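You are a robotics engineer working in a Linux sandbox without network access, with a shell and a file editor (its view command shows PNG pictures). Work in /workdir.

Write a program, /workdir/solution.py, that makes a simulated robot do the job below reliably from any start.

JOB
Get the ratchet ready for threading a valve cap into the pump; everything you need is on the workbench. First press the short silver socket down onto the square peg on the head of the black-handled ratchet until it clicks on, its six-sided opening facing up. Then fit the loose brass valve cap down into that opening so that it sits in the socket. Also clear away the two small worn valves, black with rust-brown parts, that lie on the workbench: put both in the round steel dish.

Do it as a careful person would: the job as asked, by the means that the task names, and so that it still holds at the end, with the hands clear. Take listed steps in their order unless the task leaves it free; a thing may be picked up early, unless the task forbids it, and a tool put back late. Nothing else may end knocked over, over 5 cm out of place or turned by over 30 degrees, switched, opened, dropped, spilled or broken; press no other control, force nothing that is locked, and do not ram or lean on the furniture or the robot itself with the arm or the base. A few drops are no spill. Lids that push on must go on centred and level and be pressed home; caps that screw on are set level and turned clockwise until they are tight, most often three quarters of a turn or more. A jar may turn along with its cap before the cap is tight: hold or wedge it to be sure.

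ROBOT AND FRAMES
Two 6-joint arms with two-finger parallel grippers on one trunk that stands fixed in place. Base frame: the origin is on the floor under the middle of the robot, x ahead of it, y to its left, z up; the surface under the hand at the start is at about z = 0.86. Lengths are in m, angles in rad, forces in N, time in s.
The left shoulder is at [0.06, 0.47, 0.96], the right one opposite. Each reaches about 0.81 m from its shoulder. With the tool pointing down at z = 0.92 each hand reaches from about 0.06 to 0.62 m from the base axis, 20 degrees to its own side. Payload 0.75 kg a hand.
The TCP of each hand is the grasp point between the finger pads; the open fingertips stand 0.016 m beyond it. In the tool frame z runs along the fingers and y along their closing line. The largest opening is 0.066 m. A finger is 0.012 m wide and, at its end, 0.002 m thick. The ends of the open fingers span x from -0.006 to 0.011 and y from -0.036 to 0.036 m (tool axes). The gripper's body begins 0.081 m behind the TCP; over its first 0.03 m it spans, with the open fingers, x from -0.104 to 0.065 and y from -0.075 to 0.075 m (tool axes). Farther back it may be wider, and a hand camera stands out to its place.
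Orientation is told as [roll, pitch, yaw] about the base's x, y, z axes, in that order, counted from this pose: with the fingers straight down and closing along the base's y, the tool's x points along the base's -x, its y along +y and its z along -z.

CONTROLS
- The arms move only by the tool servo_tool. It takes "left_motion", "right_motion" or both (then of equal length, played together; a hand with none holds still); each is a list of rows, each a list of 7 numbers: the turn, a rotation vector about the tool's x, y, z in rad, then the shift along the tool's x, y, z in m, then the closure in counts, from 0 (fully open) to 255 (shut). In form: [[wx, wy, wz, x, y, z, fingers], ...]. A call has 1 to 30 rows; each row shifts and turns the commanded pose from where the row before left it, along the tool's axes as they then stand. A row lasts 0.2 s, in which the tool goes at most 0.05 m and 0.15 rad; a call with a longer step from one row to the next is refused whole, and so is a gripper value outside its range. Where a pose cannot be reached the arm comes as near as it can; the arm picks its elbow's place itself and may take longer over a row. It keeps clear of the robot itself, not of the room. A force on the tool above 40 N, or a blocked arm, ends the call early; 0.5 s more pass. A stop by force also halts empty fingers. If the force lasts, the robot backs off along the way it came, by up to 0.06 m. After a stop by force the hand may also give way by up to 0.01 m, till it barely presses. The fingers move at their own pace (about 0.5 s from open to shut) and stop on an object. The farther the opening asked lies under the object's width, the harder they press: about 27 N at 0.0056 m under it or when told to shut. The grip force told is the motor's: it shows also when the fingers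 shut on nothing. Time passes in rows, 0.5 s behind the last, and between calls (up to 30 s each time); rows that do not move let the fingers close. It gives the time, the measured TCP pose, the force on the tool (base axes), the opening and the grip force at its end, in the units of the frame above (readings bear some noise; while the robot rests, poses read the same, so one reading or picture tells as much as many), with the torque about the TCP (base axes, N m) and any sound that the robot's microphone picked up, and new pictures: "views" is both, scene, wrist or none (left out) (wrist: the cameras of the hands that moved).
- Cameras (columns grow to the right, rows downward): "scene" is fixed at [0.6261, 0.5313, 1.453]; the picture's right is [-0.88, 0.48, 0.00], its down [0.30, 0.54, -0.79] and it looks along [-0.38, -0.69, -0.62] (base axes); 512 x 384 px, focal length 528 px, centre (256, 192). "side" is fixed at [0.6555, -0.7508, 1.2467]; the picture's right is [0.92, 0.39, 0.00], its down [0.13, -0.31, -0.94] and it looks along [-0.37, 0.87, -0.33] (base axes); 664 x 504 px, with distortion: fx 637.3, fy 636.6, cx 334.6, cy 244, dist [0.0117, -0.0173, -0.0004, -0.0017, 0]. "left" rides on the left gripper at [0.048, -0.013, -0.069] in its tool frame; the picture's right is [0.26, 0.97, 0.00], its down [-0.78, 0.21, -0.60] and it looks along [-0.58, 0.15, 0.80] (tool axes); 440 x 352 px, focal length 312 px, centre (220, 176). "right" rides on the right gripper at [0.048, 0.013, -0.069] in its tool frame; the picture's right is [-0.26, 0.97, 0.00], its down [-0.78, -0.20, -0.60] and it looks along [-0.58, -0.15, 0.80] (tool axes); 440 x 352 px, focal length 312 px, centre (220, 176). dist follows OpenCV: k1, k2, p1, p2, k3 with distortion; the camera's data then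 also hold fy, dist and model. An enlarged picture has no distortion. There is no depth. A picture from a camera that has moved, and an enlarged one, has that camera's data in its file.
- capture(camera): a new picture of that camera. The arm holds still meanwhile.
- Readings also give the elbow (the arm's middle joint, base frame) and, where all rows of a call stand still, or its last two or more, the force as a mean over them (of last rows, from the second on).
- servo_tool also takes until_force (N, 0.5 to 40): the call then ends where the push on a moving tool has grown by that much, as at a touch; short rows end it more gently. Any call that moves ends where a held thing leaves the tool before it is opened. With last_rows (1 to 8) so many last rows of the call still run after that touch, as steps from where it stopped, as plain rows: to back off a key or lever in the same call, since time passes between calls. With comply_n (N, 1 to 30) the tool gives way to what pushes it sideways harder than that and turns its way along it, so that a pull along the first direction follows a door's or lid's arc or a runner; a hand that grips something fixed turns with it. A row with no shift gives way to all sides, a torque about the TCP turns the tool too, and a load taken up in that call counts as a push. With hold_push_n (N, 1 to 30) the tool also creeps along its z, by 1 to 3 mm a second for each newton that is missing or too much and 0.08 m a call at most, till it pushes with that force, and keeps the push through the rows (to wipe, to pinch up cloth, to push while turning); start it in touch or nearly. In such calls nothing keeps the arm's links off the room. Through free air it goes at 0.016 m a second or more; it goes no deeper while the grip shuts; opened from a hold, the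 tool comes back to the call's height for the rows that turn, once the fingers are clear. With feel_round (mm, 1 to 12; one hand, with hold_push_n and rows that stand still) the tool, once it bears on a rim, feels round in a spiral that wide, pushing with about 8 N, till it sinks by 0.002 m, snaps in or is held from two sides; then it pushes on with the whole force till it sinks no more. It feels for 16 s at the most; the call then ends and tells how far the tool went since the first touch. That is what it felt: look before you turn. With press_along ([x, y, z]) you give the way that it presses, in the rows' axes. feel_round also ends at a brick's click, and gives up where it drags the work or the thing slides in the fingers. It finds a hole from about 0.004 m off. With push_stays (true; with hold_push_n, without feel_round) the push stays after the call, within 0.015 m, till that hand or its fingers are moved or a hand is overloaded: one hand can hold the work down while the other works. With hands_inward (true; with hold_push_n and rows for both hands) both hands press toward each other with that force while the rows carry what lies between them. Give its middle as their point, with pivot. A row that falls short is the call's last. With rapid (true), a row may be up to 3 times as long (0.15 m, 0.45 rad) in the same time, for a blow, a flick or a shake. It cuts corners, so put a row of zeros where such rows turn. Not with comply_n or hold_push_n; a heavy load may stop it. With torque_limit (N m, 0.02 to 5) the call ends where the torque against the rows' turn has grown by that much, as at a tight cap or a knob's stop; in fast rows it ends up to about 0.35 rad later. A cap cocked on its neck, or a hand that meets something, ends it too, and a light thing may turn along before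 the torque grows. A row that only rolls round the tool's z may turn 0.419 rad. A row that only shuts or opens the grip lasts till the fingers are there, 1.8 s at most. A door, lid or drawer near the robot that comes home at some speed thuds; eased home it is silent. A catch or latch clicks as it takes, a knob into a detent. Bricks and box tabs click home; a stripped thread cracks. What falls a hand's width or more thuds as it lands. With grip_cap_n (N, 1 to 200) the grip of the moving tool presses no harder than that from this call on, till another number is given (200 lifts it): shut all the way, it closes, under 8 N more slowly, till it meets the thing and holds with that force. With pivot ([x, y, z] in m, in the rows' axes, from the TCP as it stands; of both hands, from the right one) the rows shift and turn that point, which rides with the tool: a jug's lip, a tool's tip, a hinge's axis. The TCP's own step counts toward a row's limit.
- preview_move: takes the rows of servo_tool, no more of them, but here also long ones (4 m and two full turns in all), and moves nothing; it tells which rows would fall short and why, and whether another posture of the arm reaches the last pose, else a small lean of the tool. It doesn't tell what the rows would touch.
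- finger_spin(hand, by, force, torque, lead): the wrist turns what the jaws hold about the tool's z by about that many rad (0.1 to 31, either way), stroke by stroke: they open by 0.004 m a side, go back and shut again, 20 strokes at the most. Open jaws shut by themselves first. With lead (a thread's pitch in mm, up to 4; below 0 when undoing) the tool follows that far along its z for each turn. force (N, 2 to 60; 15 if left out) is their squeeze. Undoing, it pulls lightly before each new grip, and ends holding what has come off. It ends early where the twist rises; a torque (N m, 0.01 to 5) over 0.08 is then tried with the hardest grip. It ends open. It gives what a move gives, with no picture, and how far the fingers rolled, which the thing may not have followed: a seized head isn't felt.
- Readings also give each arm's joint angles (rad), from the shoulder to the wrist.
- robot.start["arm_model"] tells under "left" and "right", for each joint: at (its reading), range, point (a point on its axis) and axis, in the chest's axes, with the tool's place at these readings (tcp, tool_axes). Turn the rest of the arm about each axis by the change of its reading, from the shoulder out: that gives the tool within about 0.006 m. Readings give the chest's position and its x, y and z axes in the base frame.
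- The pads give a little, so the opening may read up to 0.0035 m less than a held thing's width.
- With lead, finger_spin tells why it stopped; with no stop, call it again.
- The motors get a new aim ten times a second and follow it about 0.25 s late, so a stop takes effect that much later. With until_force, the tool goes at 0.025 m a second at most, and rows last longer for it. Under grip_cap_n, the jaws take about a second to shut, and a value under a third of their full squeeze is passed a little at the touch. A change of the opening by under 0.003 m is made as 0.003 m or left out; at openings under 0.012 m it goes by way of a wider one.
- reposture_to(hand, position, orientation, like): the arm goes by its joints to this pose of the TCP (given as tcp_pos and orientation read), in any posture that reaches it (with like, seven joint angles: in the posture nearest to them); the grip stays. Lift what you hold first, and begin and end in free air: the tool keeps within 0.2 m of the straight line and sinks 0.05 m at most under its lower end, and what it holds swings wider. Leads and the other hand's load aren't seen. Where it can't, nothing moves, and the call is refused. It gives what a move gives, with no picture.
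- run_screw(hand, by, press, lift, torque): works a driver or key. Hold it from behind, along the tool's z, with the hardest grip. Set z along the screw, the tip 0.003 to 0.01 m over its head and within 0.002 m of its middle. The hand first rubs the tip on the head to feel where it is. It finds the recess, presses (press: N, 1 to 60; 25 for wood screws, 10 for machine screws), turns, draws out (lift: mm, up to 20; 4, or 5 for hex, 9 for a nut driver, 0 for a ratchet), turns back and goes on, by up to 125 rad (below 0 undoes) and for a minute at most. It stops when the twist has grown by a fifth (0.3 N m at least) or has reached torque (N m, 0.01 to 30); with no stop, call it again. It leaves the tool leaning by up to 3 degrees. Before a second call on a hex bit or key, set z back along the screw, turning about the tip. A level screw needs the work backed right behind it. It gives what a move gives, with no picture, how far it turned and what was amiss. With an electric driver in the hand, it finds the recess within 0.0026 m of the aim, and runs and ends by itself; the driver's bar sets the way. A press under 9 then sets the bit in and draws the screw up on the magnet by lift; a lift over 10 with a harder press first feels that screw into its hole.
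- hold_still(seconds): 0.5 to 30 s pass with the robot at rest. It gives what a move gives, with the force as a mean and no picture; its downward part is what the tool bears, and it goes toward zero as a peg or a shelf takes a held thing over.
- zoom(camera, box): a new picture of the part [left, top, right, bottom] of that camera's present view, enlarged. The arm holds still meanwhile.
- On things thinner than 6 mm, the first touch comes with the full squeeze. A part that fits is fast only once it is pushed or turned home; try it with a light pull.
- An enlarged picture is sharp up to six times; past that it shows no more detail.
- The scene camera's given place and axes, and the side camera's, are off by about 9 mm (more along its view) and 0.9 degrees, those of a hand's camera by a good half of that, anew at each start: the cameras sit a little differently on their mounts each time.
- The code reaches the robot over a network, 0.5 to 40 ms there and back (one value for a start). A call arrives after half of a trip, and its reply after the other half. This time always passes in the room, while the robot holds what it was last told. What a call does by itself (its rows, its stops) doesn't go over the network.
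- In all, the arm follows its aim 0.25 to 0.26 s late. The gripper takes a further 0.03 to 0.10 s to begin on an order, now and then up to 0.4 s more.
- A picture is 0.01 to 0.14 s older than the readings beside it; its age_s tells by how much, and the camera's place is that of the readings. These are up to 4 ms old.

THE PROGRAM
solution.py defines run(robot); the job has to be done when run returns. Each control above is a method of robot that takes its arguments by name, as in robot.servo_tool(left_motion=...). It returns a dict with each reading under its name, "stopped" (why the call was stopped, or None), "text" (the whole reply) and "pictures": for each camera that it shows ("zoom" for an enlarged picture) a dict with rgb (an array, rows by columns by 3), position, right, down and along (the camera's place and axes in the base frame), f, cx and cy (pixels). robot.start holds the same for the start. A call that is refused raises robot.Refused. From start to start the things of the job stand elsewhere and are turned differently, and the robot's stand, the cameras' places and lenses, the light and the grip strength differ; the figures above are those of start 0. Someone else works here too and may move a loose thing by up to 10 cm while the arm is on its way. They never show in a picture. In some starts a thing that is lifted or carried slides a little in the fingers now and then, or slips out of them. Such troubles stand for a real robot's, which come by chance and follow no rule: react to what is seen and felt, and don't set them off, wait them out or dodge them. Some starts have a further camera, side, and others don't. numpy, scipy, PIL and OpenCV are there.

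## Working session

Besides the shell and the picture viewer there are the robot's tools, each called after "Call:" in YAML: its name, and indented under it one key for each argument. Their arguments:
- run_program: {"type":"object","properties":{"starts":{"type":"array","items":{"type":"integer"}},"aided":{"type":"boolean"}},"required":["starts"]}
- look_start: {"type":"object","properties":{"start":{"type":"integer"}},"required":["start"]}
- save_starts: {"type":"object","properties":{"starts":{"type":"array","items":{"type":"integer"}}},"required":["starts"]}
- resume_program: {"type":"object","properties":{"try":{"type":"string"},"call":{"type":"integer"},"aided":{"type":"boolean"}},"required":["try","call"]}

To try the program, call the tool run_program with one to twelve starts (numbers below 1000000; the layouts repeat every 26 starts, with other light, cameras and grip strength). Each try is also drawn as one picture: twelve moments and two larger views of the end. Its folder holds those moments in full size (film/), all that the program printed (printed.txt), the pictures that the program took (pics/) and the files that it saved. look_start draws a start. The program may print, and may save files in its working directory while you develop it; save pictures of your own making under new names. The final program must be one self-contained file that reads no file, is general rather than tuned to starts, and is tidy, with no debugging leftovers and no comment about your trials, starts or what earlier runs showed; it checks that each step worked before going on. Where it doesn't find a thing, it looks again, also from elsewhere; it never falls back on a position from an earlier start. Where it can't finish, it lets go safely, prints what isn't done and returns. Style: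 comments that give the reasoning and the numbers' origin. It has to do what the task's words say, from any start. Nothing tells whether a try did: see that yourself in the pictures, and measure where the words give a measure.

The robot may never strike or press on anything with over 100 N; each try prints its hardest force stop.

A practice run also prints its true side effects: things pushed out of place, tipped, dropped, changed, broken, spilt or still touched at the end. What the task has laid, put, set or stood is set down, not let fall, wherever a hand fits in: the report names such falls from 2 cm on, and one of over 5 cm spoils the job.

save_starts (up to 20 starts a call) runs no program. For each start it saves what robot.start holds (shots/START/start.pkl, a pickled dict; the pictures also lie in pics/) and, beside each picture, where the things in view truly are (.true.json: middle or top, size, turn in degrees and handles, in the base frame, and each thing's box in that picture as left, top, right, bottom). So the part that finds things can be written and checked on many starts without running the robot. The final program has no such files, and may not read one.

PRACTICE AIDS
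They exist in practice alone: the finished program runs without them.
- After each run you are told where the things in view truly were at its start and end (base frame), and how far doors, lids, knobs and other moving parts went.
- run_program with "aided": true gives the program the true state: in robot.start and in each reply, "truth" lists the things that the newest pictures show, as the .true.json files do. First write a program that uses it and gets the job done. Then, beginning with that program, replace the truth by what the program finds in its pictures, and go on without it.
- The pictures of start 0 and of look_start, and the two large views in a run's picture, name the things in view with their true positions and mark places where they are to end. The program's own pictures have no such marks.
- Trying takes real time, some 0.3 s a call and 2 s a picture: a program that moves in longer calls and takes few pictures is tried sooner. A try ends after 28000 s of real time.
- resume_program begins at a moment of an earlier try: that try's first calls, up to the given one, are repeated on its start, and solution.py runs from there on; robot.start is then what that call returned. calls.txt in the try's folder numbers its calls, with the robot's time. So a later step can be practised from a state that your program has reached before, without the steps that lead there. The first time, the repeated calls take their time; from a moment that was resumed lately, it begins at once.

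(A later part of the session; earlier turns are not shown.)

```bash
cd /workdir && cat p4_see.py
```

```text
# ---------------------------------------------------------------- the shapes, as measured in the pictures

BRASS = (4, 0, -4)      # against the mat, brass has a log ratio of red to blue of 0.25 to 0.7
CHROME = (0, 0, 1.25)   # and the highlights of chrome are lighter by 0.4 to 0.9


def head_shape(in_view):
    """The ratchet's head, from the foot of a socket that is on it."""
    return Shape(in_view).marking(0.0155, -0.002).body(0.0164, -0.0135, -0.004, rims=[0])


def socket_shape(mounted=False, opening=True, in_view=0.8):
    """Mounted, it has the ratchet's head under it; without the opening it fits whether or not the cap is in."""
    shape = head_shape(in_view) if mounted else Shape().tone(0.0144, 0.032, CHROME, 85).tone(0.01, 0.018, CHROME, 85)
    shape.body(0.0122, 0, 0.007, rims=[0]).body(0.0122, 0.007, 0.012, flare=0.0028).body(0.015, 0.012, 0.027)
    shape.body(0.015, 0.030, 0.032, flare=-0.0006, rims=[1]).cores.pop()    # this core would hide the opening
    if not opening:
        return shape
    shape.marking(0.0136, 0.032, 6, spacing=0.001)
    shape.marking(0.0122, 0, face=-UP, spacing=0.003).marking(0.0068, 0, 4, face=-UP)
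    for corner in np.arange(6) * np.pi / 3:         # the walls of the opening, as far down as they are always seen
        top, beside = 0.0131 * heading(np.array([corner, corner + np.pi / 3])) + 0.031 * UP
        shape.line(top - 0.004 * UP, top, -heading(corner), UP, shape.BOTH, spacing=0.001)
        shape.line(top, beside, -heading(corner + np.pi / 6), UP, shape.BOTH)
    return shape


def cap_shape(head_only=False):
    shape = Shape().body(0.0127, 0.0171, 0.0241, 6).marking(0.0112, 0.025).marking(0.0051, 0.025)
    shape.body(0.0121, 0.0159, 0.0171, rims=[0]).tone(0.0105, 0.02, BRASS, 80)    # the top may glare white
    if not head_only:
        shape.body(0.0063, 0, 0.007, rims=[0]).body(0.0099, 0.007, 0.0143, rims=[0])
        shape.marking(0.0063, 0, face=-UP)
    for flat in (np.arange(6) + 0.5) * np.pi / 3:   # the chamfer draws an arch along the top of each flat
        for corner in (flat - np.pi / 6, flat + np.pi / 6):
            shape.line(0.0127 * heading(corner) + 0.0241 * UP, 0.011 * heading(flat) + 0.025 * UP,
                       heading(flat), UP + 0.7 * heading(flat), spacing=0.001)
    return shape


def valve_shape():
    shape = Shape().body(0.0075, 0, 0.0032, rims=[0]).body(0.0081, 0.0032, 0.0075, rims=[0])
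    shape.marking(0.0048, 0.018).marking(0.0017, 0.018).marking(0.0042, 0, face=-UP).tone(0.005, 0.004, BRASS, 75)
    for rib in np.arange(4) * np.pi / 2:
        out = heading(rib)
        for side in (heading(rib - np.pi / 2), heading(rib + np.pi / 2)):
            low, knee, top = (radius * out + 0.00135 * side + z * UP
                              for radius, z in ((0.0077, 0.0075), (0.0077, 0.0145), (0.0048, 0.0175)))
            shape.line(low, knee, out, out + side / 2, spacing=0.001)
            shape.line(knee, top, out + 0.6 * UP, out + 0.6 * UP, spacing=0.001)
    return shape


def peg_shape(in_view=0.8):
    """The square peg and the dark disc it stands on."""
    lower, upper = (Shape.corners(0.00627, z, 4) for z in (SEAT, PEG_TOP))
    shape = Shape(in_view).marking(0.01175, SEAT)
    # A valve has much the same outline, but no chrome round it: that is 0.7 or more lighter than the disc.
    shape.tone(0.0135, SEAT, (0, 0, 1.5)).tone(0.009, SEAT, (0, 0, -1.5))
    for k in range(4):
        face, before = heading((k + 1) * np.pi / 2), heading(k * np.pi / 2)
        shape.line(lower[k], upper[k], face, before, spacing=0.001)
        shape.line(upper[k], upper[k + 1], face, UP, spacing=0.0007)
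        shape.line(lower[k], lower[k + 1], face, face, spacing=0.002)
    return shape


def dish_shape(close=False):
    """The rim; from close above, where only a third of it shows past the fingers, the floor's edge as well."""
    shape = Shape(0.3 if close else 0.8).marking(DISH_RADIUS, DISH_HEIGHT, spacing=0.004)
    return shape.marking(0.063, DISH_FLOOR, spacing=0.004) if close else shape


def fingers_shape(opening):
    """The edges of both fingers that the hand's camera sees, those of the three-cornered hole in each among them."""
    shape = Shape()
    for side in (-1, 1):
        at = partial(finger_point, opening, side)
        edges = [(at(0, -0.8), at(0, 0.8), 0.0008), (at(0.001, -1), at(0.035, -1), 0.002),
                 (at(0.01, 1), at(0.028, 1), 0.002), (at(0.001, 1, True), at(0.018, 1, True), 0.0015)]
        for slope in (0.195, -0.351):
            start, end = (np.r_[slope * back - 0.0011, at(0.0178 + back, 0)[1:]] for back in (0.001, 0.016))
            edges.append((start, end, 0.0012))
        for start, end, spacing in edges:
            shape.line(start, end, -UP, -UP, spacing=spacing)
    return shape


SHAPES = {"socket": socket_shape(), "cap": cap_shape(), "valve": valve_shape(), "peg": peg_shape(), "dish": dish_shape()}
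MOUNTED, MOUNTED_OUTSIDE = socket_shape(mounted=True), socket_shape(mounted=True, opening=False)
CAP_HEAD, DISH_CLOSE = cap_shape(head_only=True), dish_shape(close=True)
HALF_HIDDEN = {"peg": peg_shape(0.4), "socket": socket_shape(mounted=True, in_view=0.4), "head": head_shape(0.4)}
# The least score of a fit that is believed; true fits mostly reach 0.45 to 0.75.
SURE = {"socket": 0.38, "cap": 0.42, "valve": 0.5, "peg": 0.48, "dish": 0.34}

# How far a fit may stray, along and about the base's axes. The hand's camera is up to 6 degrees off its reading.
STANDING = [0.02, 0.02, 0.005, 0.05, 0.05, 0.3]
TIPPED = [0.02, 0.02, 0.005, 0.2, 0.2, 0.3]
IN_HAND = [0.004, 0.004, 0.004, 0.15, 0.15, 0.15]
TRIM = [0.002, 0.002, 0.002, 0.01, 0.01, 0.01]
HEIGHTS = (-0.007, 0.0, 0.007)      # guesses that, with the slack of a fit, cover HEIGHT_DOUBT


def locate(view, near, radius, any_yaw=False, shape=None):
    """Measure a thing anew whose place is known to within the radius."""
    period = KINDS[near.kind].period if near.kind in KINDS else np.pi / 2
    guesses = [replace(near, foot=near.foot + lift * UP, axes=near.axes @ turn(part * period * UP))
               for part in ((0, 0.25, -0.25, 0.5) if any_yaw else (0,)) for lift in HEIGHTS]
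    fit = search(view, shape or SHAPES[near.kind], guesses, radius, STANDING if near.tilt < 0.15 else TIPPED)
    show('locate', view, fit, near, shape)  #D
    return fit


def confirm(view, near, radius, any_yaw=False, shape=None):
    """As locate, for a thing that has to be there for the work to go on."""
    fit = locate(view, near, radius, any_yaw, shape)
    if fit.score < SURE[near.kind]:
        raise Setback(f"the {near.kind} is not where it was")
    return fit


def identify(view, kind, place):
    """Measure a loose part near the place, which may be standing, lying on its side or upside down."""
    spins = [turn(part * KINDS[kind].period * UP) for part in (0, 0.25, 0.5, 0.75)]
    rests = [(spins, HEIGHTS, STANDING, 0.04),      # standing is by far the likeliest, so it gets a head start
             ([turn([np.pi, 0, 0]) @ spin for spin in spins], HEIGHTS, STANDING, 0.0)]
    rests += [([turn(yaw * UP) @ turn([0, tilt, 0]) @ spin for yaw in YAWS for spin in spins[::2]], (0.0,), TIPPED, 0.0)
              for tilt in KINDS[kind].lying]
    fits = []
    for poses, lifts, slack, head_start in rests:
        guesses = [Thing(kind, place, axes).resting(place + lift * UP) for axes in poses for lift in lifts]
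        fit = search(view, SHAPES[kind], guesses, 0.018, slack)
        detail = len(SHAPES[kind].outline(view, fit.axes, fit.foot)[0])     # a sparse outline fits by chance more easily
        fits.append(((fit.score + head_start) * detail ** 0.25, fit))
    return max(fits, key=lambda entry: entry[0])[1]


def read_head(view, foot):
    """What is on the ratchet's head: the bare peg, the socket and the cap in that, each None where it is not seen."""
    peg = locate(view, Thing("peg", foot), 0.045, any_yaw=True)
    if peg.score > SURE["peg"]:
        return peg, None, None
    socket = locate(view, Thing("socket", foot + SEAT * UP), 0.045, shape=MOUNTED_OUTSIDE)
    if socket.score < SURE["socket"]:
        return None, None, None
    rim = socket.at(KINDS["socket"].height)
    if not CAP_HEAD.likeness(view, socket.axes, rim - SOCKET_DEPTH * socket.axis)[0]:
        return None, locate(view, socket, 0.004, any_yaw=True, shape=MOUNTED), None

    def cap_at(depth, tilt):
        guesses = [Thing("cap", rim - depth * socket.axis, turn(tilt * heading(way)) @ socket.axes @ turn(yaw * UP))
                   for way in YAWS[::4] for yaw in YAWS[:4]]
        return search(view, CAP_HEAD, guesses, 0.004 + 0.01 * tilt, [0.002, 0.002, 0.002, 0.07, 0.07, 0.3])

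    cap = cap_at(SOCKET_DEPTH - 0.001, 0.05)
    show('cap_on', view, cap, socket, CAP_HEAD)  #D
    if cap.score < SURE["cap"]:     # it may be cocked, caught on the rim or lying across it
        cap = likeliest([cap, cap_at(0.012, 0.3), cap_at(0.007, 0.15), cap_at(0.007, 0.5), identify(view, "cap", rim)])
        show('cap_on', view, cap, socket, CAP_HEAD)  #D
    return None, socket, cap


def stage_of(socket, cap):
    """How far the work on the ratchet is. A cap caught on the socket's rim by its shoulder is only 7 mm deep."""
    if not (socket and cap):
        return "socket on" if socket else "bare"
    depth = (socket.at(KINDS["socket"].height) - cap.foot) @ socket.axis
    log('  cap depth', mm(depth), 'tilt', round(np.degrees(angle_between(cap.axis, socket.axis))))  #D
    return "cap in" if depth > 0.012 and angle_between(cap.axis, socket.axis) < 0.25 else "cap caught"


def engraving_votes(view, socket):
    """For each of the socket's six flats, how much this view speaks for the size being engraved over it.

    The engraving is a bright band 78 degrees wide, 19 to 24 mm up, and is centred over a side of the square hole.
    """
    around = np.radians(np.arange(0, 360, 4))
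    outward = heading(around) @ socket.axes.T
    heights = np.array([0.0155, 0.0165, 0.0255, 0.0265, 0.0195, 0.0205, 0.0215, 0.0225])
    points = socket.foot + heights[:, None, None] * socket.axis + 0.015 * outward
    sight = view.eye - points[-1]
    seen = ((sight * outward).sum(1) > 0.25 * np.linalg.norm(sight, axis=1)) & view.shows(view.pixels(points)).all(0)
    level = np.log(sample(view.rgb, view.pixels(points)).mean(2) + 10)
    # Unlike a highlight, the band is brighter than what lies both above and below it.
    ridge = level[4:].mean(0) - np.maximum(level[:2].mean(0), level[2:4].mean(0))
    votes = (ridge / 0.1).clip(0, 1) - 0.2
    return np.array([votes[seen & (np.abs(nearest(around - flat, 0, 2 * np.pi)) < 0.62)].sum()
                     for flat in (np.arange(6) + 0.5) * np.pi / 3])


def valves_in(view, dish):
    """The valves in the dish: dark spots on its shiny floor, with a hint of brass that the glare has left them."""
    floor = np.mgrid[-70:71, -70:71, 0:1].reshape(3, 141, 141).T / 1000 + dish.at(DISH_FLOOR)   # a point to the millimetre
    pixels = view.pixels(floor + KINDS["valve"].glint * UP)
    red, _, blue = cv2.split(sample(view.tone_map, pixels))
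    darkness = cv2.morphologyEx(blue, cv2.MORPH_BLACKHAT, cv2.getStructuringElement(cv2.MORPH_ELLIPSE, (29, 29)))
    inside = view.shows(pixels) & (np.linalg.norm(floor - dish.at(DISH_FLOOR), axis=2) < 0.058)
    dark = cv2.morphologyEx(((darkness > 0.4) & inside).astype(np.uint8), cv2.MORPH_CLOSE, np.ones((7, 7), np.uint8))
    count, labels = cv2.connectedComponents(cv2.morphologyEx(dark, cv2.MORPH_OPEN, np.ones((5, 5), np.uint8)))
    spots = [labels == label for label in range(1, count)]
    yellow = red - blue - np.median((red - blue)[inside])
    # A valve covers 200 square millimetres or more, and its brass is 0.3 or more redder than the floor.
    return [Thing("valve", floor[spot].mean(0)) for spot in spots if spot.sum() > 100 and np.percentile(yellow[spot], 90) > 0.15]


# ---------------------------------------------------------------- spotting things by colour

class Chart:
    """A view redrawn as seen from straight above, sorted into brass, bright steel and black against the grey mat."""

    CELL = 0.002
    AREA = np.array([[0.24, -0.42], [0.585, 0.42]])     # from the bench's front edge to the washer, as far as both arms reach
    MARGIN = 0.03
    LEVEL = BENCH + 0.018

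    def __init__(self, view):
        self.view = view
        xs, ys = (np.arange(low - self.MARGIN, high + self.MARGIN, self.CELL) for low, high in self.AREA.T)
        self.places = np.dstack([*np.meshgrid(xs, ys, indexing="ij"), np.full((len(xs), len(ys)), self.LEVEL)])
        pixels, rays = view.pixels(self.places), self.places - view.eye
        steep = -rays[..., 2] > 0.4 * np.linalg.norm(rays, axis=-1)     # a flatter view smears things too much
        self.known = view.shows(pixels) & steep & (view.depth(self.places) > 0.02)
        self.inside = self.known & np.all(np.abs(self.places[..., :2] - self.AREA.mean(0)) < np.ptp(self.AREA, axis=0) / 2, -1)
        level = sample(view.tone_map, pixels)       # taken once more relative to the mat, now without the surroundings
        mat = np.median(level[self.inside], axis=0) if self.inside.any() else 0
        red, green, blue = np.moveaxis(level - mat, -1, 0)
        yellow = ((red - blue - 0.15) / 0.25).clip(0, 1) * ((green - blue - 0.8 * (red - green)) / 0.05).clip(0, 1)
        self.brass = yellow * self.known
        self.warmth = self.brass * (red - green)    # brass is about 0.12 redder than it is green, yellow plastic 0.02
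        self.bright = ((blue - 0.35) / 0.35).clip(0, 1) * (1 - yellow) * self.known
        self.black = ((-0.2 - blue) / 0.3).clip(0, 1) * (1 - yellow) * self.known

    def mean(self, feature, outer, inner=0.0):
        """The mean of a feature over a disc or ring round each cell."""
        cells = np.arange(-int(outer / self.CELL), int(outer / self.CELL) + 1) * self.CELL
        radius = np.hypot(*np.meshgrid(cells, cells))
        ring = ((radius <= outer) & (radius >= inner)).astype(np.float32)
        return cv2.filter2D(feature.astype(np.float32), -1, ring / ring.sum(), borderType=cv2.BORDER_CONSTANT)

    def peaks(self, score, apart, least):
        """The cells where a score is highest within the given distance."""
        score = cv2.GaussianBlur(score.astype(np.float32), (0, 0), 1.5)
        size = 2 * int(apart / self.CELL) + 1
        highest = cv2.dilate(score, cv2.getStructuringElement(cv2.MORPH_ELLIPSE, (size, size)))
        return [tuple(cell) for cell in np.argwhere((score >= highest) & (score > least) & self.inside)]

    def lead(self, kind, cell, height, score, yaw=0.0):
        """A thing standing on the bench, such that its part at this height shows at the cell."""
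        ray = self.places[cell] - self.view.eye
        place = self.view.eye + ray * (BENCH + height - self.view.eye[2]) / ray[2]
        return Thing(kind, np.r_[place[:2], BENCH], turn(yaw * UP), float(score))

    def ratchets(self):
        """The likeliest place for a bright head and shank with a black handle behind and bare mat on both sides."""
        shank, handle = np.arange(0.04, 0.125, 0.02), np.arange(0.145, 0.22, 0.018)
        pad = int(RATCHET_LENGTH / self.CELL) + 2
        # Half of the handle is gloss, so half black counts in full.
        bright, black, bare = (np.pad(cv2.GaussianBlur(feature.astype(np.float32), (0, 0), 1), pad)
                               for feature in (self.bright, 0.4 + 1.2 * self.black, self.known - self.bright))
        parts = [(bright, 1, [(-0.011, 0), (0, -0.01), (0, 0.01), (0.02, -0.007), (0.02, 0.007)]),
                 (bare, 1, 0.028 * heading(np.radians(np.arange(90, 271, 30)))[:, :2]),
                 (bright, 3, [(along, 0) for along in shank]),
                 (bare, 3, [(along, across) for along in shank[1:] for across in (-0.016, 0.016)]),
                 (black, 1, [(along, across) for along in handle for across in (-0.005, 0.005)])]
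        cells = np.argwhere(self.inside & (self.mean(self.bright, 0.014) > 0.4))
        leads = []
        for yaw in np.radians(np.arange(0, 360, 3)) if len(cells) else ():
            score = 1.0
            for feature, power, probes in parts:
                steps = np.round(np.array(probes) @ turn(yaw * UP)[:2, :2].T / self.CELL).astype(int) + pad
                score *= np.mean([feature[tuple((cells + step).T)] for step in steps], axis=0).clip(0, 1) ** power
            leads.append(self.lead("ratchet", tuple(cells[score.argmax()]), 0.02, score.max(), yaw))
        return [likeliest(leads)] if leads else []

    def dishes(self):
        """Wide bright patches, scored by how well the dish's rim fits them."""
        score = self.mean(self.bright, 0.07) - self.mean(self.bright, 0.1, 0.088)
        return [locate(self.view, self.lead("dish", cell, 0.028, 0), 0.03) for cell in self.peaks(score, 0.05, 0.3)]

    def parts(self, fixtures):
        """Likely sockets, caps and valves, apart from the glare of the ratchet and the dish."""
        clear = np.ones(self.known.shape, bool)
        for thing in fixtures:
            clear &= self.outside(thing)
        bright = self.bright * clear
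        brass, lit = self.mean(self.brass, 0.012), self.mean(np.maximum(self.brass, bright), 0.012)
        whole, black, warmth = self.mean(self.known, 0.018), self.mean(self.black, 0.012), self.mean(self.warmth, 0.012)
        leads = []
        for cell in self.peaks(self.mean(self.brass, 0.008) * (0.5 + lit), 0.016, 0.03):
            hue = np.clip((warmth[cell] / brass[cell] - 0.03) / 0.04, 0, 1)
            if lit[cell] > 0.5:
                leads.append(self.lead("cap", cell, KINDS["cap"].glint, hue * lit[cell] * min(1, 3 * brass[cell])))
            elif whole[cell] > 0.9:     # a sliver of the cap at the edge of the view would pass for a valve
                leads.append(self.lead("valve", cell, KINDS["valve"].glint, hue * min(1, 4 * brass[cell] + black[cell])))
        patches = cv2.morphologyEx((bright > 0.4).astype(np.uint8), cv2.MORPH_CLOSE, np.ones((3, 3), np.uint8))
        for patch in cv2.findContours(patches, cv2.RETR_EXTERNAL, cv2.CHAIN_APPROX_SIMPLE)[0]:
            (column, row), sides, _ = cv2.minAreaRect(patch)
            cell = round(row), round(column)
            if 0.014 < min(sides) * self.CELL and max(sides) * self.CELL < 0.052 and self.inside[cell]:
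                fill = min(1, cv2.contourArea(patch) * self.CELL ** 2 / (np.pi * 0.013 ** 2))
                leads.append(self.lead("socket", cell, KINDS["socket"].glint, fill * whole[cell] ** 4 - 3 * brass[cell]))
        return [lead for lead in leads if lead.score > 0.1]

    def outside(self, thing):
        """The cells that do not show the ratchet or the dish."""
        shown = np.zeros(self.known.shape, bool)
        for height in (0.005, 0.02, 0.032) if thing.kind == "ratchet" else (0.0, 0.02, DISH_HEIGHT):
            rays = self.places - self.view.eye
            points = (self.view.eye + rays * (BENCH + height - self.view.eye[2]) / rays[..., 2:]).reshape(-1, 3)
            gap = thing.extent(points)[0] if thing.kind == "ratchet" else np.hypot(*(points - thing.foot)[:, :2].T) - DISH_RADIUS
            shown |= gap.reshape(shown.shape) < 0.002
        return ~shown


# ---------------------------------------------------------------- hands

class Hand(Arm):
    """An arm with its camera and what it holds."""

    def __init__(self, robot, name):
        super().__init__(robot, name)
        self.fingers_seen = None    # the fingers' pose in the tool frame, going by the camera's given place
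        self.held = None            # in the tool frame

    def picture(self):
        """A picture is older than the pose that comes with it, so the soft arm is first left to come to rest."""
        self.read(self.robot.hold_still(seconds=0.5))
        reply = self.listen(self.robot.capture(camera=self.name))
        keep(self, reply)  #D
        return reply["pictures"][self.name]

    def calibrate(self, pictures):
        """Find how the camera sits on its mount, from where it sees the open fingers.

        The pictures, the last of them from the present pose, are averaged: the fingers stay and the rest fades.
        """
        mean = np.exp(np.mean([np.log(picture["rgb"] + 10.0) for picture in pictures], axis=0)) - 10
        view = View({**pictures[-1], "rgb": mean}, self.axes.T, -self.axes.T @ self.tcp)
        guesses = [Thing("fingers", view.axes[2] * depth) for depth in np.arange(-0.018, 0.02, 0.003)]
        fit = search(view, fingers_shape(self.opening), guesses, 0.016, [0.02] * 3 + [0.008] * 3, view.axes[2])
        log('calib', self.name, mm(fit.foot), round(fit.score, 2))  #D
        if self.fingers_seen is None or fit.score > self.fingers_seen.score:
            self.fingers_seen = fit

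    def view_of(self, picture, tcp, axes):
        """The view of a picture taken at this pose, with the camera placed so that it sees the fingers where they are."""
        rotation = axes @ self.fingers_seen.axes.T @ axes.T
        view = View(picture, rotation, tcp - rotation @ (tcp + axes @ self.fingers_seen.foot))
        for side in (-1, 1):
            view.block(finger_points(self.opening, side, 0.052) @ axes.T + tcp)
        return view

    def look(self):
        """A new view. What the hand holds is measured in it, since it may have slid, and is then masked out."""
        view = self.view_of(self.picture(), self.tcp, self.axes)
        if self.held:
            if self.held.kind != "valve":       # too little of a valve shows between the fingers
                self.measure_load(view)
            view.block(self.load.hull())
        return view

    def measure_load(self, view):
        """Fit the load near its last pose; unless that is plainly right, wherever it may have slid, and then close in."""
        # Degrees about the tool's x, about the fingers' closing line and about the load's own axis; mm along the view.
        narrow = [-6, 0, 6], [-10, 0, 10], [0], [-4, 0, 4]
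        wide = [-12, 0, 12], range(-90, 91, 15), [-20, 0, 20], [-4, 4]
        hold, fit = self.tcp + self.axes @ HOLD, replace(self.load, score=0.0)
        for spread, radius in (narrow, 0.008), (wide, 0.018), (narrow, 0.008), (narrow, 0.008):
            guesses = []
            for roll, pitch, spin, depth in product(*spread):
                rotation = turn(self.axes @ np.radians([roll, pitch, 0])) @ turn(np.radians(spin) * fit.axis)
                guesses.append(fit.moved(rotation, hold - rotation @ hold + depth / 1000 * view.axes[2]))
            fit = likeliest([fit, search(view, SHAPES[fit.kind], guesses, radius, IN_HAND, view.axes[2])])
            if fit.score > 0.55:
                break
        show('load', view, fit, self.load)  #D
        self.load = fit if fit.score > SURE[fit.kind] else replace(self.load, score=0.0)

    @property
    def load(self):
        """What the hand holds, in the base frame."""
        return self.held.moved(self.axes, self.tcp)

    @load.setter
    def load(self, thing):
        self.held = thing.seen_from(self.tcp, self.axes)

    def release(self):
        self.ease()
        kind, self.held = self.held.kind, None
        self.fingers(KINDS[kind].width + RELEASE)
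```

```bash
cd /workdir && cat p5_bench.py d2_dev.py; cat lg.sh rs.py sv.py ed.py
```

```text
# ---------------------------------------------------------------- looking round the bench

class Bench:
    """What is known of the things on the bench, and the moves and looks that keep it up to date."""

    # Posts (x, y to the hand's own side, inward yaw) from which the two hands together see the whole bench.
    # A hand waits at the last one, out of the other's way.
    POSTS = [(0.32, 0.20, 1.4), (0.27, 0.12, 0.0), (0.27, 0.29, 0.0)]
    EYE = np.array([0.048, 0.0, -0.069])    # the camera's place in the tool frame
    GAZE = np.array([-0.05, 0.0, 0.095])    # a spot in the tool frame that shows between the open fingers, 0.19 m away

    def __init__(self, robot):
        self.hands = [Hand(robot, "left"), Hand(robot, "right")]
        self.ratchet = self.dish = None
        self.peg = self.socket = self.cap = None    # the bare peg, the socket on it and the cap on that, if seen so
        self.stored = []                            # the valves in the dish
        self.leads = []                             # what may be loose parts
        self.looks = []                             # where leads have been looked at, and from where
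        self.surveys = 0

    def things(self, *but):
        known = [self.ratchet, self.dish, self.socket, self.cap, *self.stored, *(t for t in self.leads if t.score > 0.3)]
        return [thing for thing in known if thing and thing not in but]

    def move(self, hand, tcp, axes):
        """Go to a pose, no higher than the things on the way call for: what slips out then does not fall far."""
        outline = np.vstack([hand_points(FULL_OPENING), *([hand.held.hull()] if hand.held else [])])
        points = np.vstack([outline @ turned.T for turned in (hand.axes, axes)])
        height = BENCH + PEG_TOP - points[:, 2].min()       # clear of the ratchet and of any loose part, seen or not
        for thing in self.things():
            aside, top = thing.extent(np.linspace(hand.tcp, tcp, 20))
            near = np.hypot(*points[:, :2].T) > aside.min() - 0.025
            height = max(height, top - points[near, 2].min(initial=np.inf))
        margin, step = (0.01, 0.025) if hand.held else (0.025, 0.04)
        hand.travel(tcp, axes, height + margin, step)

    def post(self, hand, x, y, yaw):
        tcp = np.array([x, -hand.mirror * y, BENCH + 0.27])
        if np.linalg.norm(hand.tcp - tcp) > 0.015:
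            self.move(hand, tcp, hand_axes(hand.mirror * yaw, -0.1))
        if hand.closure:
            hand.fingers(FULL_OPENING)

    def park(self, but=None):
        for hand in self.hands:
            if hand is not but:
                self.post(hand, *self.POSTS[-1])

    def survey(self):
        """Look over the whole bench, each time from somewhat different places."""
        nudge = 0.035 * min(self.surveys, 1) * heading(2.4 * self.surveys)
        self.surveys += 1
        charts = []
        for hand in self.hands:
            self.park(but=hand)
            shots = []
            for post in self.POSTS:
                self.post(hand, *(post + nudge))
                shots.append((hand.picture(), hand.tcp, hand.axes))
            hand.calibrate([picture for picture, _, _ in shots])
            charts += [Chart(hand.view_of(*shot)) for shot in shots]
        fixtures, self.leads = [], []
        for chart in charts:
            found = [t for t in chart.ratchets() if t.score > 0.15] + [t for t in chart.dishes() if t.score > SURE["dish"]]
            fixtures += found
            self.leads += chart.parts(found)
        self.ratchet = likeliest(t for t in fixtures if t.kind == "ratchet") or self.ratchet
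        self.dish = likeliest(t for t in fixtures if t.kind == "dish") or self.dish
        log('survey', *[brief(t) for t in [self.ratchet, self.dish] + sorted(self.leads, key=lambda t: -t.score)[:8] if t])  #D

    def inspect(self, place, earlier=(), distance=1.0, leans=(-0.1, 0.1, 0.3)):
        """A close look at a place, with nothing in the way and from another side than the earlier eyes."""
        screens = [thing for thing in self.things() if span(thing.foot, place) > 0.03]

        def cost(way):
            eye = way.tcp + way.axes @ self.EYE
            sight = np.linspace(place + 0.005 * UP, eye, 24)
            hidden = any(np.any((aside < 0.01) & (sight[:, 2] < top + 0.01)) for aside, top in (t.extent(sight) for t in screens))
            turns = [nearest(bearing(eye - place) - bearing(other - place), 0, 2 * np.pi) for other in earlier[-2:]]
            return way.cost + 30 * hidden + sum((max(0.0, 2.1 - abs(angle)) / 0.35) ** 2 for angle in turns)

        ways = ways_to(self.hands, place + 0.02 * UP, YAWS, leans, FULL_OPENING, self.things(), distance * self.GAZE)
        if not ways:
            raise Setback("a place cannot be looked at from close by")
        way = min(ways, key=cost)
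        log('inspect', mm(place), way_text(way))  #D
        self.park(but=way.hand)
        self.move(way.hand, way.tcp, way.axes)
        if way.hand.closure:
            way.hand.fingers(FULL_OPENING)
        return way.hand.look()

    def spot_parts(self, view):
        return Chart(view).parts([thing for thing in (self.ratchet, self.dish) if thing])

    def notice(self, view, place):
        """Put what a close look shows at the place instead of the older leads there; farther out it counts for less."""
        fresh = [lead if span(lead.foot, place) < 0.06 else replace(lead, score=lead.score / 2) for lead in self.spot_parts(view)]
        self.leads = [lead for lead in self.leads if span(lead.foot, place) > 0.03] + fresh
        log('  notice', *[brief(t) for t in fresh])  #D
        return fresh

    def in_dish(self, thing):
        return self.dish is not None and span(thing.foot, self.dish.foot) < DISH_RADIUS - 0.005

    def is_loose(self, thing):
        on_ratchet = self.ratchet is not None and self.ratchet.extent(thing.middle[None])[0][0] < 0.004
        return not on_ratchet and not self.in_dish(thing)

    def find(self, kind):
        """Look closely at the leads, the likeliest first and twice at the most, until one proves to be a loose part."""
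        first = len(self.looks)

        def eyes_on(lead, since=0):
            return [eye for place, eye in self.looks[since:] if span(place, lead.foot) < 0.04]

        def promise(lead):      # from afar, a cap on its side and a valve can be taken for each other
            return lead.score * (1.0 if lead.kind == kind else 0.1 * ({lead.kind, kind} == {"cap", "valve"}))

        for _ in range(6):
            leads = [lead for lead in self.leads if promise(lead) and self.is_loose(lead) and len(eyes_on(lead, first)) < 2]
            if not leads:
                break
            place = (lead := max(leads, key=promise)).foot
            view = self.inspect(place, eyes_on(lead))
            self.looks.append((place, view.eye))
            near = likeliest(t for t in self.notice(view, place) if t.kind == kind and self.is_loose(t) and span(t.foot, place) < 0.06)
            part = near and identify(view, kind, near.foot)
            show('identify', view, part, near) if part else None  #D
            if part and part.score > SURE[kind] and self.is_loose(part):
                self.leads = [lead for lead in self.leads if span(lead.foot, part.middle) > (0.035 if lead.kind == kind else 0.02)]
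                return part, view
        raise Setback(f"no loose {kind} is to be seen")

    def examine_ratchet(self):
        """See what is on the ratchet's head. Anything but what was left there has to be seen from two sides."""
        if not self.ratchet:
            raise Setback("the ratchet is not to be seen")
        eyes, stages = [], [stage_of(self.socket, self.cap)]
        while len(eyes) < 4:
            view = self.inspect(self.ratchet.foot + 0.015 * UP, eyes)
            eyes.append(view.eye)
            peg, socket, cap = read_head(view, self.ratchet.foot)
            if peg or socket:
                self.ratchet = replace(self.ratchet, foot=np.r_[(peg or socket).foot[:2], BENCH])
                stages.append(stage_of(socket, cap))
                if stages[-1] in stages[:-1]:
                    self.peg, self.socket, self.cap = peg, socket, cap
                    return stages[-1]
        raise Setback("the head of the ratchet cannot be made out")

    def examine_dish(self):
        """Measure the dish and count the valves in it."""
        if not self.dish:
            raise Setback("the dish is not to be seen")
        view = self.inspect(self.dish.foot, distance=1.8, leans=(-0.1, 0.05))     # steeply, to see past its wall
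        self.dish = confirm(view, self.dish, 0.045)
        self.stored = valves_in(view, self.dish)
        log('  stored', *[brief(t) for t in self.stored])  #D



import builtins, pickle, time, traceback
_LOG=open('log.txt','w')
NOW={'clock':0,'truth':None}
def log(*a): builtins.print('%5.0f'%NOW['clock'],*a,file=_LOG,flush=True)
np.set_printoptions(legacy='1.25',suppress=True,linewidth=200)
def mm(v): return (np.array(v)*1e3).round(1)
NM={'socket':'wrench socket','cap':'brass valve cap','valve':'worn valve','dish':'steel parts dish','peg':'ratchet wrench drive','ratchet':'ratchet wrench drive'}
DATA=[]
def brief(t): return '%s(%.0f,%.0f,%.0f t%.0f y%.0f s%.2f)'%(t.kind,*t.foot[:2]*1e3,(t.foot[2]-BENCH)*1e3,np.degrees(t.tilt),np.degrees(t.yaw),t.score)
def way_text(w): return w and '[%s yaw %.0f lean %.0f cost %.1f]'%(w.hand.name,np.degrees(bearing(w.axes[:,1])-np.pi/2),np.degrees(lean_of(w.axes)),w.cost)
def keep(hand,reply):
    NOW['truth']=reply.get('truth');p=dict(reply['pictures'][hand.name])
    DATA.append(dict(tag='',arm=hand.name,pic=p,tcp=hand.tcp,axes=hand.axes,opening=hand.opening,truth=reply.get('truth'),clock=NOW['clock'],fits=[],hand=hand,held=hand.held and (hand.held.kind,hand.held.foot,hand.held.axes)))
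    DATA[-1]['seen']=hand.fingers_seen and (hand.fingers_seen.foot,hand.fingers_seen.axes)
def true(kind,near):
    l=[t for t in NOW['truth'] or [] if t['name']==NM[kind]]
    return min(l,key=lambda t:span(t['centre'],near),default=None)
def show(tag,view,fit,prior,shape=None):
    if fit.kind=='dish' and shape is None and fit.score<0.3: return
    t=true(fit.kind,fit.foot);x=''
    if t:
        c=np.array(t['centre']);m=fit.middle if fit.kind in KINDS else fit.at(0.027 if fit.kind=='peg' else 0.021)
        x='| off true %s tilt %s'%(mm(m-c).round(),t.get('tilt'))
    log('   #%d'%(len(DATA)-1),tag,brief(fit),'d',mm(fit.foot-prior.foot),x)
    DATA[-1]['fits'].append((tag,fit.kind,fit.foot,fit.axes,fit.score,prior.foot,prior.axes,'head' if shape is CAP_HEAD else 'ring' if shape is HALF_HIDDEN['head'] else 'on' if shape is HALF_HIDDEN['socket'] else 'out' if shape is MOUNTED_OUTSIDE else 'on' if shape is MOUNTED else 'close' if shape is DISH_CLOSE else None))
def trace(tag,hand,target,top,outward):
    U=heading(bearing(hand.axes[:,1])-np.pi/2 if target.kind!='peg' else outward);M=np.array([U,np.cross(UP,U),UP]).T;R=turn(np.cross(target.axis,UP));x=''
    e=1e3*(R@(hand.load.foot-target.at(top)))@M
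    NOW['truth']=NOW.get('last');a,b=true(hand.held.kind,hand.tcp),true(target.kind,hand.tcp)
    if a and b:
        d=1e3*(np.array(a['centre'])-KINDS[hand.held.kind].height/2*(R@hand.load.axis)-np.array(b['centre'])-(0.0055 if target.kind=='peg' else 0.016)*UP)@M
        x='| true %.0f %.0f %.0f tilt %s yaw %.0f'%(*d,a.get('tilt'),nearest(a['yaw']-(5.5+b['now']+(true('wrench',hand.tcp) or {'yaw':-90})['yaw']+90 if target.kind=='peg' else b['yaw']),0,90 if target.kind=='peg' else 60))
        if tag=='hover':
            f=lambda t:'(%.1f %.1f %.1f)'%tuple(1e3*(R@(hand.load.foot-t.at(top)))@M-d)
            x+=' ERR '+target.kind+' '+' '.join(f(t) for t in NOW['sightings'])+' final '+f(target)
    log('    ',tag,'%.1f %.1f %.1f'%tuple(e),x)
NM['wrench']='ratchet wrench'
_read=Arm.read
def read(self,reply):
    NOW['clock']=reply['clock'];NOW['last']=reply.get('truth')
    if 'heard' in reply['text']: log('     HEARD',reply['text'][reply['text'].index('heard'):][:60].split('\n')[0])
    _read(self,reply)
Arm.read=read
_run=run
def run(robot):
    try: _run(robot)
    except Exception:
        log(traceback.format_exc()[-900:]);print('CRASH')
    log('END cpu %.0f'%time.process_time())
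    for d in DATA:
        h=d.pop('hand');d['pic']['png']=cv2.imencode('.png',d['pic'].pop('rgb'))[1]
        if not d['seen']: d['seen']=(h.fingers_seen.foot,h.fingers_seen.axes)
    pickle.dump(DATA,open('data.pkl','wb'))
#!/bin/bash
# run from to
awk -v a=$2 -v b=$3 '$1>=a && $1<=b' runs/${1/_/_start}/log.txt | grep -vE "locate dish|calib" | sed -E 's/ +/ /g; s/off true/off/; s/\. / /g; s/\.\]/]/g' | cut -c1-${4:-170}
import sys,glob,re
for r in sorted(glob.glob(f'runs/{sys.argv[1]}_*'),key=lambda s:int(s.split('start')[1])):
    try: L=open(r+'/log.txt').read().split('\n')
    except FileNotFoundError: print(r,'no log');continue
    ev=[]
    for l in L:
        t=l[:5].strip()
        if 'SETBACK' in l: ev.append(t+':'+l.split('SETBACK')[1][:60].strip())
        elif ' thread ' in l: ev.append('T'+l.split()[2])
        elif ' seat ' in l: ev.append('S')
        elif ' store ' in l: ev.append('V')
        elif ' aside ' in l: ev.append('a')
        elif 'Error' in l or 'Traceback' in l: ev.append('CRASH '+l[:100])
        elif 'HEARD' in l and 'snap' not in l: ev.append('('+l.split('heard:')[1].strip()[:20]+')')
        elif ' END ' in l: ev.append(l.strip())
    print(r[5:],' '.join(ev))
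import sys
exec(open('vt.py').read())
def shape_of(f): return {'head':CAP_HEAD,'ring':HALF_HIDDEN['head'],'out':MOUNTED_OUTSIDE,'on':MOUNTED,'close':DISH_CLOSE}.get(f[7]) or SHAPES[f[1]]
def pic(d,size=330,full=False,only=None,gain=1.2):
    v=view_of(d);fits=[f for f in d['fits'] if not only or f[1] in only]
    px=[shape_of(f).outline(v,f[3],f[2])[1] for f in fits]
    if full or not px: b=np.array([0,-44,440,396.])
    else: P=np.vstack(px);c=(P.min(0)+P.max(0))/2;h=np.ptp(P,axis=0).max()/2*1.3;b=np.r_[c-h,c+h]
    s=size/(b[2]-b[0]);raw=draw(v,[],b,s,gain);im=raw.copy()
    for k,p in enumerate(px):
        for q in p: cv2.circle(im,tuple(np.round((q-b[:2])*s*8).astype(int).clip(-99999,99999).tolist()),7,[(255,0,0),(0,255,255),(0,255,0)][k%3],-1,cv2.LINE_AA,3)
    return im,d['id']+' '+' '.join('%s%.2f'%(f[1],f[4]) for f in fits)
if __name__=='__main__':
    out=[];run=None
    for a in sys.argv[1:]:
        if '_' in a: D=data(a.replace('_','_start') if 'start' not in a else a)
        else: out.append(pic(D[int(a.rstrip('f'))],full=a.endswith('f')))
    montage([o[0] for o in out],'m.png',min(4,len(out)),(330,330),[o[1] for o in out])
def sub(f,a,b,n=1):
    s=open(f).read();assert s.count(a)==n,(f,a,s.count(a));open(f,'w').write(s.replace(a,b))
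def block(f,start,end,new):
    s=open(f).read();assert s.count(start)==1,(start,s.count(start));i=s.index(start);j=s.index(end,i+len(start)) if end else len(s);open(f,'w').write(s[:i]+new+s[j:])
```

```bash
cd /workdir && python3 rs.py 033; ./lg.sh 033_13 300 520 150 | head -120; cat vt.py
```

```text
033_start6 55:the socket is not where it was 108:the socket has turned too far in the fingers a T0 188:stopped in row 7 (left hand): the held thing left the tool; 244:the head of the ratchet cannot be made out a 352:the socket has turned too far in the fingers a T0 S S 569:the valve is not where it was V a V 747 END cpu 72
033_start9 T0 T1 T2 T3 184:the socket does not go onto the peg a T0 (click) T1 T2 353:the socket has turned too far in the fingers a T0 415:stopped in row 3 (right hand): the held thing left the tool a 492:a pose is out of reach 529:a pose is out of reach 569:a pose is out of reach 615:the socket is not where it was V 682:no loose valve is to be seen V 766 END cpu 89
033_start10 T0 S V a V 288 END cpu 17
033_start12 T0 68:stopped in row 1 (left hand): the held thing left the tool; a T0 159:stopped in row 1 (left hand): the held thing left the tool; a 217:stopped in row 3 (left hand): the held thing left the tool; a 310:no loose socket is to be seen a T0 T1 T2 T3 S V V 698 END cpu 44
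033_start13 T0 74:stopped in row 3 (left hand): the held thing left the tool; T0 S 192:stopped in row 3 (left hand): the held thing left the tool; a S S S 348:the cap does not go into the socket a S a (thud) (thud) 498:the valve is not where it was V 585:the valve is not where it was 621:no loose valve is to be seen 652:no loose valve is to be seen 684:no loose valve is to be seen 715:no loose valve is to be seen 747:no loose valve is to be seen 775:the head of the ratchet cannot be made out 828:the head of the ratchet cannot be made out 901:no loose cap is to be seen 950:no loose cap is to be seen 997:no loose cap is to be seen 1045:no loose cap is to be seen 1093:no loose cap is to be seen 1099 END cpu 70
033_start16 T0 104:stopped in row 1 (left hand): the force on the tool passed a 174:the head of the ratchet cannot be made out T0 T1 T2 352:the peg is not where it was a 415:the head of the ratchet cannot be made out T0 S V V 686 END cpu 59
 302 down 3.4 2.4 -6.1 | true 3 4 -6 tilt 1 yaw 0
 306 #54 load cap(368,-11,70 t4 y-25 s0.62) d [-0.6 0.3 -0.2] | off [ 4 -5 4] tilt 1
 306 seat [left yaw -86 lean 20 cost 0.3]
 310 #55 load cap(315,3,80 t4 y-86 s0.68) d [ 0.4 0.1 -0 ] | off [ 1 -4 -1] tilt 1
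 310 #55 locate socket(366,-14,23 t4 y35 s0.65) d [-2.1 -1.3 -2.9] | off [ 5 -5 1] tilt 0
 313 #56 load cap(330,-6,68 t4 y-85 s0.65) d [-0.1 -0.5 0.5] | off [ 2 -5 -1] tilt 0
 313 #56 locate socket(365,-14,23 t4 y35 s0.64) d [-0.9 0.1 -0.3] | off [ 4 -5 1] tilt 0
 316 #57 load cap(396,-1,67 t4 y-85 s0.63) d [ 0.1 0.1 -0.6] | off [ 1 -4 -2] tilt 1
 316 #57 locate socket(364,-11,18 t4 y35 s0.70) d [-1.4 2.6 -5 ] | off [ 4 -2 -4] tilt 0
 318 #58 load cap(363,-12,66 t4 y-85 s0.67) d [-0.1 -0.3 0 ] | off [ 1 -4 -2] tilt 1
 318 #58 trim socket(365,-12,21 t4 y35 s0.67) d [0.2 0.2 0.3] | off [ 4 -4 -1] tilt 0
 322 hover 1.0 1.0 3.3 | true 1 2 4 tilt 1 yaw 0 ERR socket (-1.6 -1.9 -2.5) (-1.5 -1.1 -2.3) (0.9 -0.4 2.5) (-0.3 -0.7 0.1) final (-0.1 -0.9 -0.2)
 326 down -0.2 6.9 -6.5 | true -1 5 -7 tilt 2 yaw 0
 330 #59 load cap(367,-12,65 t4 y-85 s0.64) d [-0.2 0 0.2] | off [ 0 -5 -1] tilt 2
 330 seat [left yaw -86 lean 20 cost 0.3]
 332 #60 load cap(310,2,76 t4 y-86 s0.66) d [-0 0.4 0.1] | off [ 2 -4 -1] tilt 1
 332 #60 locate socket(365,-14,23 t4 y35 s0.66) d [ 0.4 -2.4 2.7] | off [ 4 -6 1] tilt 0
 335 #61 load cap(328,-6,65 t3 y-86 s0.68) d [-0.1 -0.2 -0.2] | off [ 1 -4 -1] tilt 1
 335 #61 locate socket(365,-13,23 t4 y35 s0.64) d [-0.8 0.9 -0.7] | off [ 4 -5 1] tilt 0
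 337 #62 load cap(394,0,66 t4 y-85 s0.62) d [-0 0.4 0.2] | off [ 1 -4 -1] tilt 1
 337 #62 locate socket(365,-10,19 t4 y35 s0.72) d [-0.8 4.3 -4.4] | off [ 4 -2 -3] tilt 0
 340 #63 load cap(363,-13,65 t4 y-85 s0.66) d [ 0.5 -0.4 -0.4] | off [ 1 -5 -1] tilt 1
 340 #63 trim socket(365,-12,21 t4 y35 s0.70) d [ 0.4 -0.1 -0 ] | off [ 4 -3 -1] tilt 0
 341 hover -0.5 -0.8 2.6 | true 0 -0 3 tilt 0 yaw 0 ERR socket (-2.7 -1.2 -2.4) (-1.9 -0.4 -1.8) (1.1 -0.3 2.0) (-0.4 -0.3 0.1) final (-0.5 -0.8 0.1)
 344 down -1.1 4.2 -6.5 | true -2 5 -6 tilt 1 yaw 0
 348 #64 load cap(366,-9,66 t4 y-86 s0.65) d [-0.8 0.5 0.4] | off [ 1 -4 -1] tilt 1
 348 SETBACK the cap does not go into the socket
 348 aside [left yaw -60 lean 22 cost 0.4] cap(310,-80,0 t2 y-60 s0.65)
 353 #65 load cap(310,-79,19 t2 y-61 s0.63) d [ 0.1 -0.2 -0.5] | off [ 1 -5 2] tilt 1
 386 survey ratchet(368,6,0 t0 y87 s0.32) dish(378,-214,1 t1 y1 s0.88) valve(468,134,0 t0 y0 s1.00) valve(475,134,0 t0 y0 s1.00) valve(372,-87,0 t0 y0
 386 inspect [367.7 5.6 875 ] [left yaw -60 lean 17 cost 0.0]
 394 #72 locate peg(359,-3,7 t0 y19 s0.17) d [-8.9 -8.4 7.5] | off [-1 6 8] tilt None
 394 #72 locate socket(364,-15,21 t1 y-1 s0.52) d [ -3.8 -20.2 -1.3] | off [ 4 -6 -1] tilt 0
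 394 #72 locate socket(365,-13,21 t3 y33 s0.62) d [0.7 1.7 0.8] | off [ 4 -4 -1] tilt 0
 394 inspect [320 -74.3 860 ] [right yaw 60 lean 17 cost 0.0]
 401 notice cap(318,-67,0 t0 y0 s0.98) valve(363,-83,0 t0 y0 s1.00) socket(402,30,0 t0 y0 s0.36)
 401 #73 identify cap(314,-75,-1 t0 y2 s0.70) d [-4.2 -7.5 -1 ] | off [ 4 -1 -2] tilt 0
 401 fetch cap(314,-75,-1 t0 y2 s0.70) direct [right yaw 62 lean 15 cost 0.3] detour [right yaw 62 lean 15 cost 4.2]
 406 #74 locate cap(313,-74,-1 t1 y2 s0.70) d [-0.6 0.8 0.4] | off [ 4 0 -1] tilt 0
 411 #75 locate cap(312,-73,-1 t1 y2 s0.63) d [-0.6 0.8 -0.3] | off [ 3 1 -1] tilt 0
 412 opening 0.0211
 414 #76 load cap(312,-73,11 t2 y2 s0.61) d [ 0.2 0.4 -0.1] | off [ 4 2 -1] tilt 1
 414 seat [right yaw 33 lean 19 cost 0.2]
 419 #77 load cap(317,15,73 t3 y-27 s0.62) d [-0.1 0.1 0.2] | off [ 5 1 -0] tilt 3
 419 #77 locate socket(367,-9,23 t4 y33 s0.49) d [2 3.6 1.8] | off [ 6 -1 1] tilt 0
 421 #78 load cap(337,9,65 t4 y-27 s0.62) d [ 0.4 -0.2 -0.1] | off [ 5 1 -1] tilt 3
 421 #78 locate socket(366,-9,24 t5 y38 s0.49) d [-0.5 0.3 0.5] | off [ 5 -0 2] tilt 0
 424 #79 load cap(371,-46,65 t4 y-27 s0.66) d [-0.2 0.2 0.2] | off [5 1 0] tilt 3
 424 #79 locate socket(367,-9,21 t2 y36 s0.64) d [ 0.3 0.4 -2.2] | off [ 7 0 -1] tilt 0
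 426 #80 load cap(364,-9,62 t3 y-23 s0.64) d [-0 0.1 -0.5] | off [ 5 1 -1] tilt 2
 426 #80 trim socket(368,-8,22 t3 y37 s0.55) d [ 1.1 0.5 -0.7] | off [ 7 0 -0] tilt 0
 429 hover -1.2 0.0 2.9 | true -1 -0 4 tilt 2 yaw 0 ERR socket (2.4 0.6 -2.1) (2.7 -0.3 -2.7) (0.4 0.2 0.1) (1.5 -0.1 -1.3) final (0.3 0.2 -0.6)
 435 down 2.0 0.1 -16.5 | true 2 -0 -16 tilt 3 yaw -2
 437 cap depth 16.5 tilt 1
 437 inspect [364.7 -12.9 875 ] [left yaw -60 lean 17 cost 0.0]
 446 #81 locate peg(365,-9,0 t0 y45 s0.27) d [0.7 3.7 0.3] | off [ 5 -0 0] tilt None
 446 #81 locate socket(368,-20,15 t0 y0 s0.49) d [ 2.9 -7.2 -7.1] | off [ 8 -11 -7] tilt 0
 446 #81 cap_on cap(372,-21,31 t5 y-148 s0.58) d [ 4.1 -1.1 16 ] | off [ 9 -13 -7] tilt 6
 446 cap depth 16.0 tilt 5
 446 inspect [ 377.9 -214.4 861.5] [right yaw 45 lean 3 cost 0.2]
 452 stored
 452 inspect [468.3 134 860 ] [left yaw -45 lean 17 cost 0.0]
 458 notice valve(457,129,0 t0 y0 s1.00)
 458 #83 identify valve(464,121,-6 t1 y4 s0.67) d [ 7.2 -8.3 -5.9] | off [ 7 -5 -6] tilt 0
 458 fetch valve(464,121,-6 t1 y4 s0.67) direct [left yaw -90 lean 48 cost 16.0] detour [left yaw -45 lean 15 cost 4.0]
 463 #84 locate valve(462,123,-0 t3 y4 s0.65) d [-2.2 2.4 5.6] | off [ 4 -3 -0] tilt 0
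 468 #85 locate valve(459,122,1 t4 y12 s0.65) d [-2.2 -1.3 0.9] | off [ 2 -4 1] tilt 0
 470 opening 0.0153
 473 aside [left yaw -60 lean 15 cost 1.6] valve(311,-60,1 t4 y-3 s0.65)
 478 HEARD heard: thud
 479 HEARD heard: thud
 483 inspect [310 -60 860] [left yaw -60 lean 17 cost 0.0]
 489 notice valve(314,-61,0 t0 y0 s1.00) valve(366,-84,0 t0 y0 s0.50)
 489 #88 identify valve(317,-66,-9 t1 y48 s0.54) d [ 2.9 -5.4 -8.6] | off [ 16 -15 -8] tilt 101
 489 fetch valve(317,-66,-9 t1 y48 s0.54) direct [right yaw 45 lean 22 cost 0.3] detour [left yaw -60 lean 22 cost 14.2]
 498 #89 locate valve(319,-40,-17 t1 y53 s0.47) d [ 2.2 25.8 -8.1] | off [ 18 11 -16] tilt 101
 498 SETBACK the valve is not where it was
from tools import *
def log(*a): print(*a)
def mm(v): return (np.array(v)*1e3).round(1)
_show=show
def show(*a): pass
exec(''.join(open(f).read() for f in ('p0_head.py','p1_arm.py','p2_plan.py','p3_fit.py','p4_see.py')))
np.set_printoptions(legacy='1.25',suppress=True,linewidth=200,precision=2)
def draw(view,items,box=None,scale=2,gain=1.0):
    im=np.clip(view.rgb*gain,0,255).astype(np.uint8)
    if box is None: box=(0,0,im.shape[1],im.shape[0])
    M=np.float32([[scale,0,-scale*box[0]],[0,scale,-scale*box[1]]])
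    im=cv2.warpAffine(im,M,(int(scale*(box[2]-box[0])),int(scale*(box[3]-box[1]))),flags=cv2.INTER_CUBIC)
    for k,fit in enumerate(items):
        _,px,_=SHAPES[fit.kind].outline(view,fit.axes,fit.foot)
        for p in px: cv2.circle(im,tuple(np.round((p-box[:2])*scale*8).astype(int).clip(-99999,99999).tolist()),8,[(255,0,0),(0,255,255),(0,255,0)][k%3],-1,cv2.LINE_AA,3)
    return im
def crop(view,items,size=220,m=1.25,gain=1.3):
    f=items[0];_,px,_=SHAPES[f.kind].outline(view,f.axes,f.foot);c=(px.min(0)+px.max(0))/2;h=np.ptp(px,axis=0).max()/2*m
    b=np.r_[c-h,c+h];return draw(view,items,b,size/(b[2]-b[0]),gain)
MOUNTS=pickle.load(open('mounts.pkl','rb'))
def view_of(d):
    h=Hand.__new__(Hand);h.opening=d['opening']
    if 'seen' in d: h.fingers_seen=Thing('fingers',*d['seen'])
    else: x=MOUNTS[d['id'].split('#')[0].replace('s','_start')+d['arm']];h.fingers_seen=Thing('fingers',x[:3],turn(x[3:]))
    return h.view_of(d['pic'],d['tcp'],d['axes'])
NM={'socket':'wrench socket','cap':'brass valve cap','valve':'worn valve','dish':'steel parts dish','peg':'ratchet wrench drive','ratchet':'ratchet wrench drive'}
def true_of(d,kind,near=None):
    l=[t for t in d['truth'] if t['name']==NM[kind]]
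    if not l: return None
    return min(l,key=lambda t:span(t['centre'],d['tcp'] if near is None else near))
```

```bash
cd /workdir && ls runs/033_start13 | head -20; grep -nE "^ *[0-9]+" runs/033_start13/calls.txt | awk '{ if (0) print }'; awk '{print}' runs/033_start13/calls.txt | grep -E " 4(7[0-9]|8[0-4])\.[0-9]" | cut -c1-220 | head -20; ls runs/033_start13/film; tail -20 runs/033_start13/printed.txt
```

```text
calls.txt
data.pkl
film
film.png
log.txt
pics
printed.txt
solution.py
392 470.4 s servo_tool
393 471.7 s servo_tool
394 472.7 s hold_still
395 472.7 s capture
396 474.1 s servo_tool
397 476.9 s servo_tool
398 478.2 s servo_tool
399 479.2 s hold_still
400 479.2 s capture
401 480.3 s servo_tool
402 481.6 s servo_tool
403 482.3 s servo_tool
404 483.2 s servo_tool
405 484.7 s servo_tool
00_0s.png
01_38s.png
02_78s.png
03_138s.png
04_193s.png
05_268s.png
06_370s.png
07_507s.png
08_662s.png
09_818s.png
10_959s.png
11_1099s.png
Looking again: stopped in row 3 (left hand): the held thing left the tool; the commanded pose is now the measured one.
Looking again: stopped in row 3 (left hand): the held thing left the tool; the commanded pose is now the measured one.
Looking again: the cap does not go into the socket.
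Looking again: the valve is not where it was.
Looking again: the valve is not where it was.
Looking again: no loose valve is to be seen.
Looking again: no loose valve is to be seen.
Looking again: no loose valve is to be seen.
Looking again: no loose valve is to be seen.
Looking again: no loose valve is to be seen.
Looking again: the head of the ratchet cannot be made out.
Looking again: the head of the ratchet cannot be made out.
Looking again: no loose cap is to be seen.
Looking again: no loose cap is to be seen.
Looking again: no loose cap is to be seen.
Looking again: no loose cap is to be seen.
Looking again: no loose cap is to be seen.
Not done: the cap is not in the socket.
Not done: only 1 of the two valves seen in the dish.
```

```bash
cd /workdir && python3 sv.py 033_13 81f 83f 85f 86f 87f 88f 89f 90f
```

```text
(no output)
```

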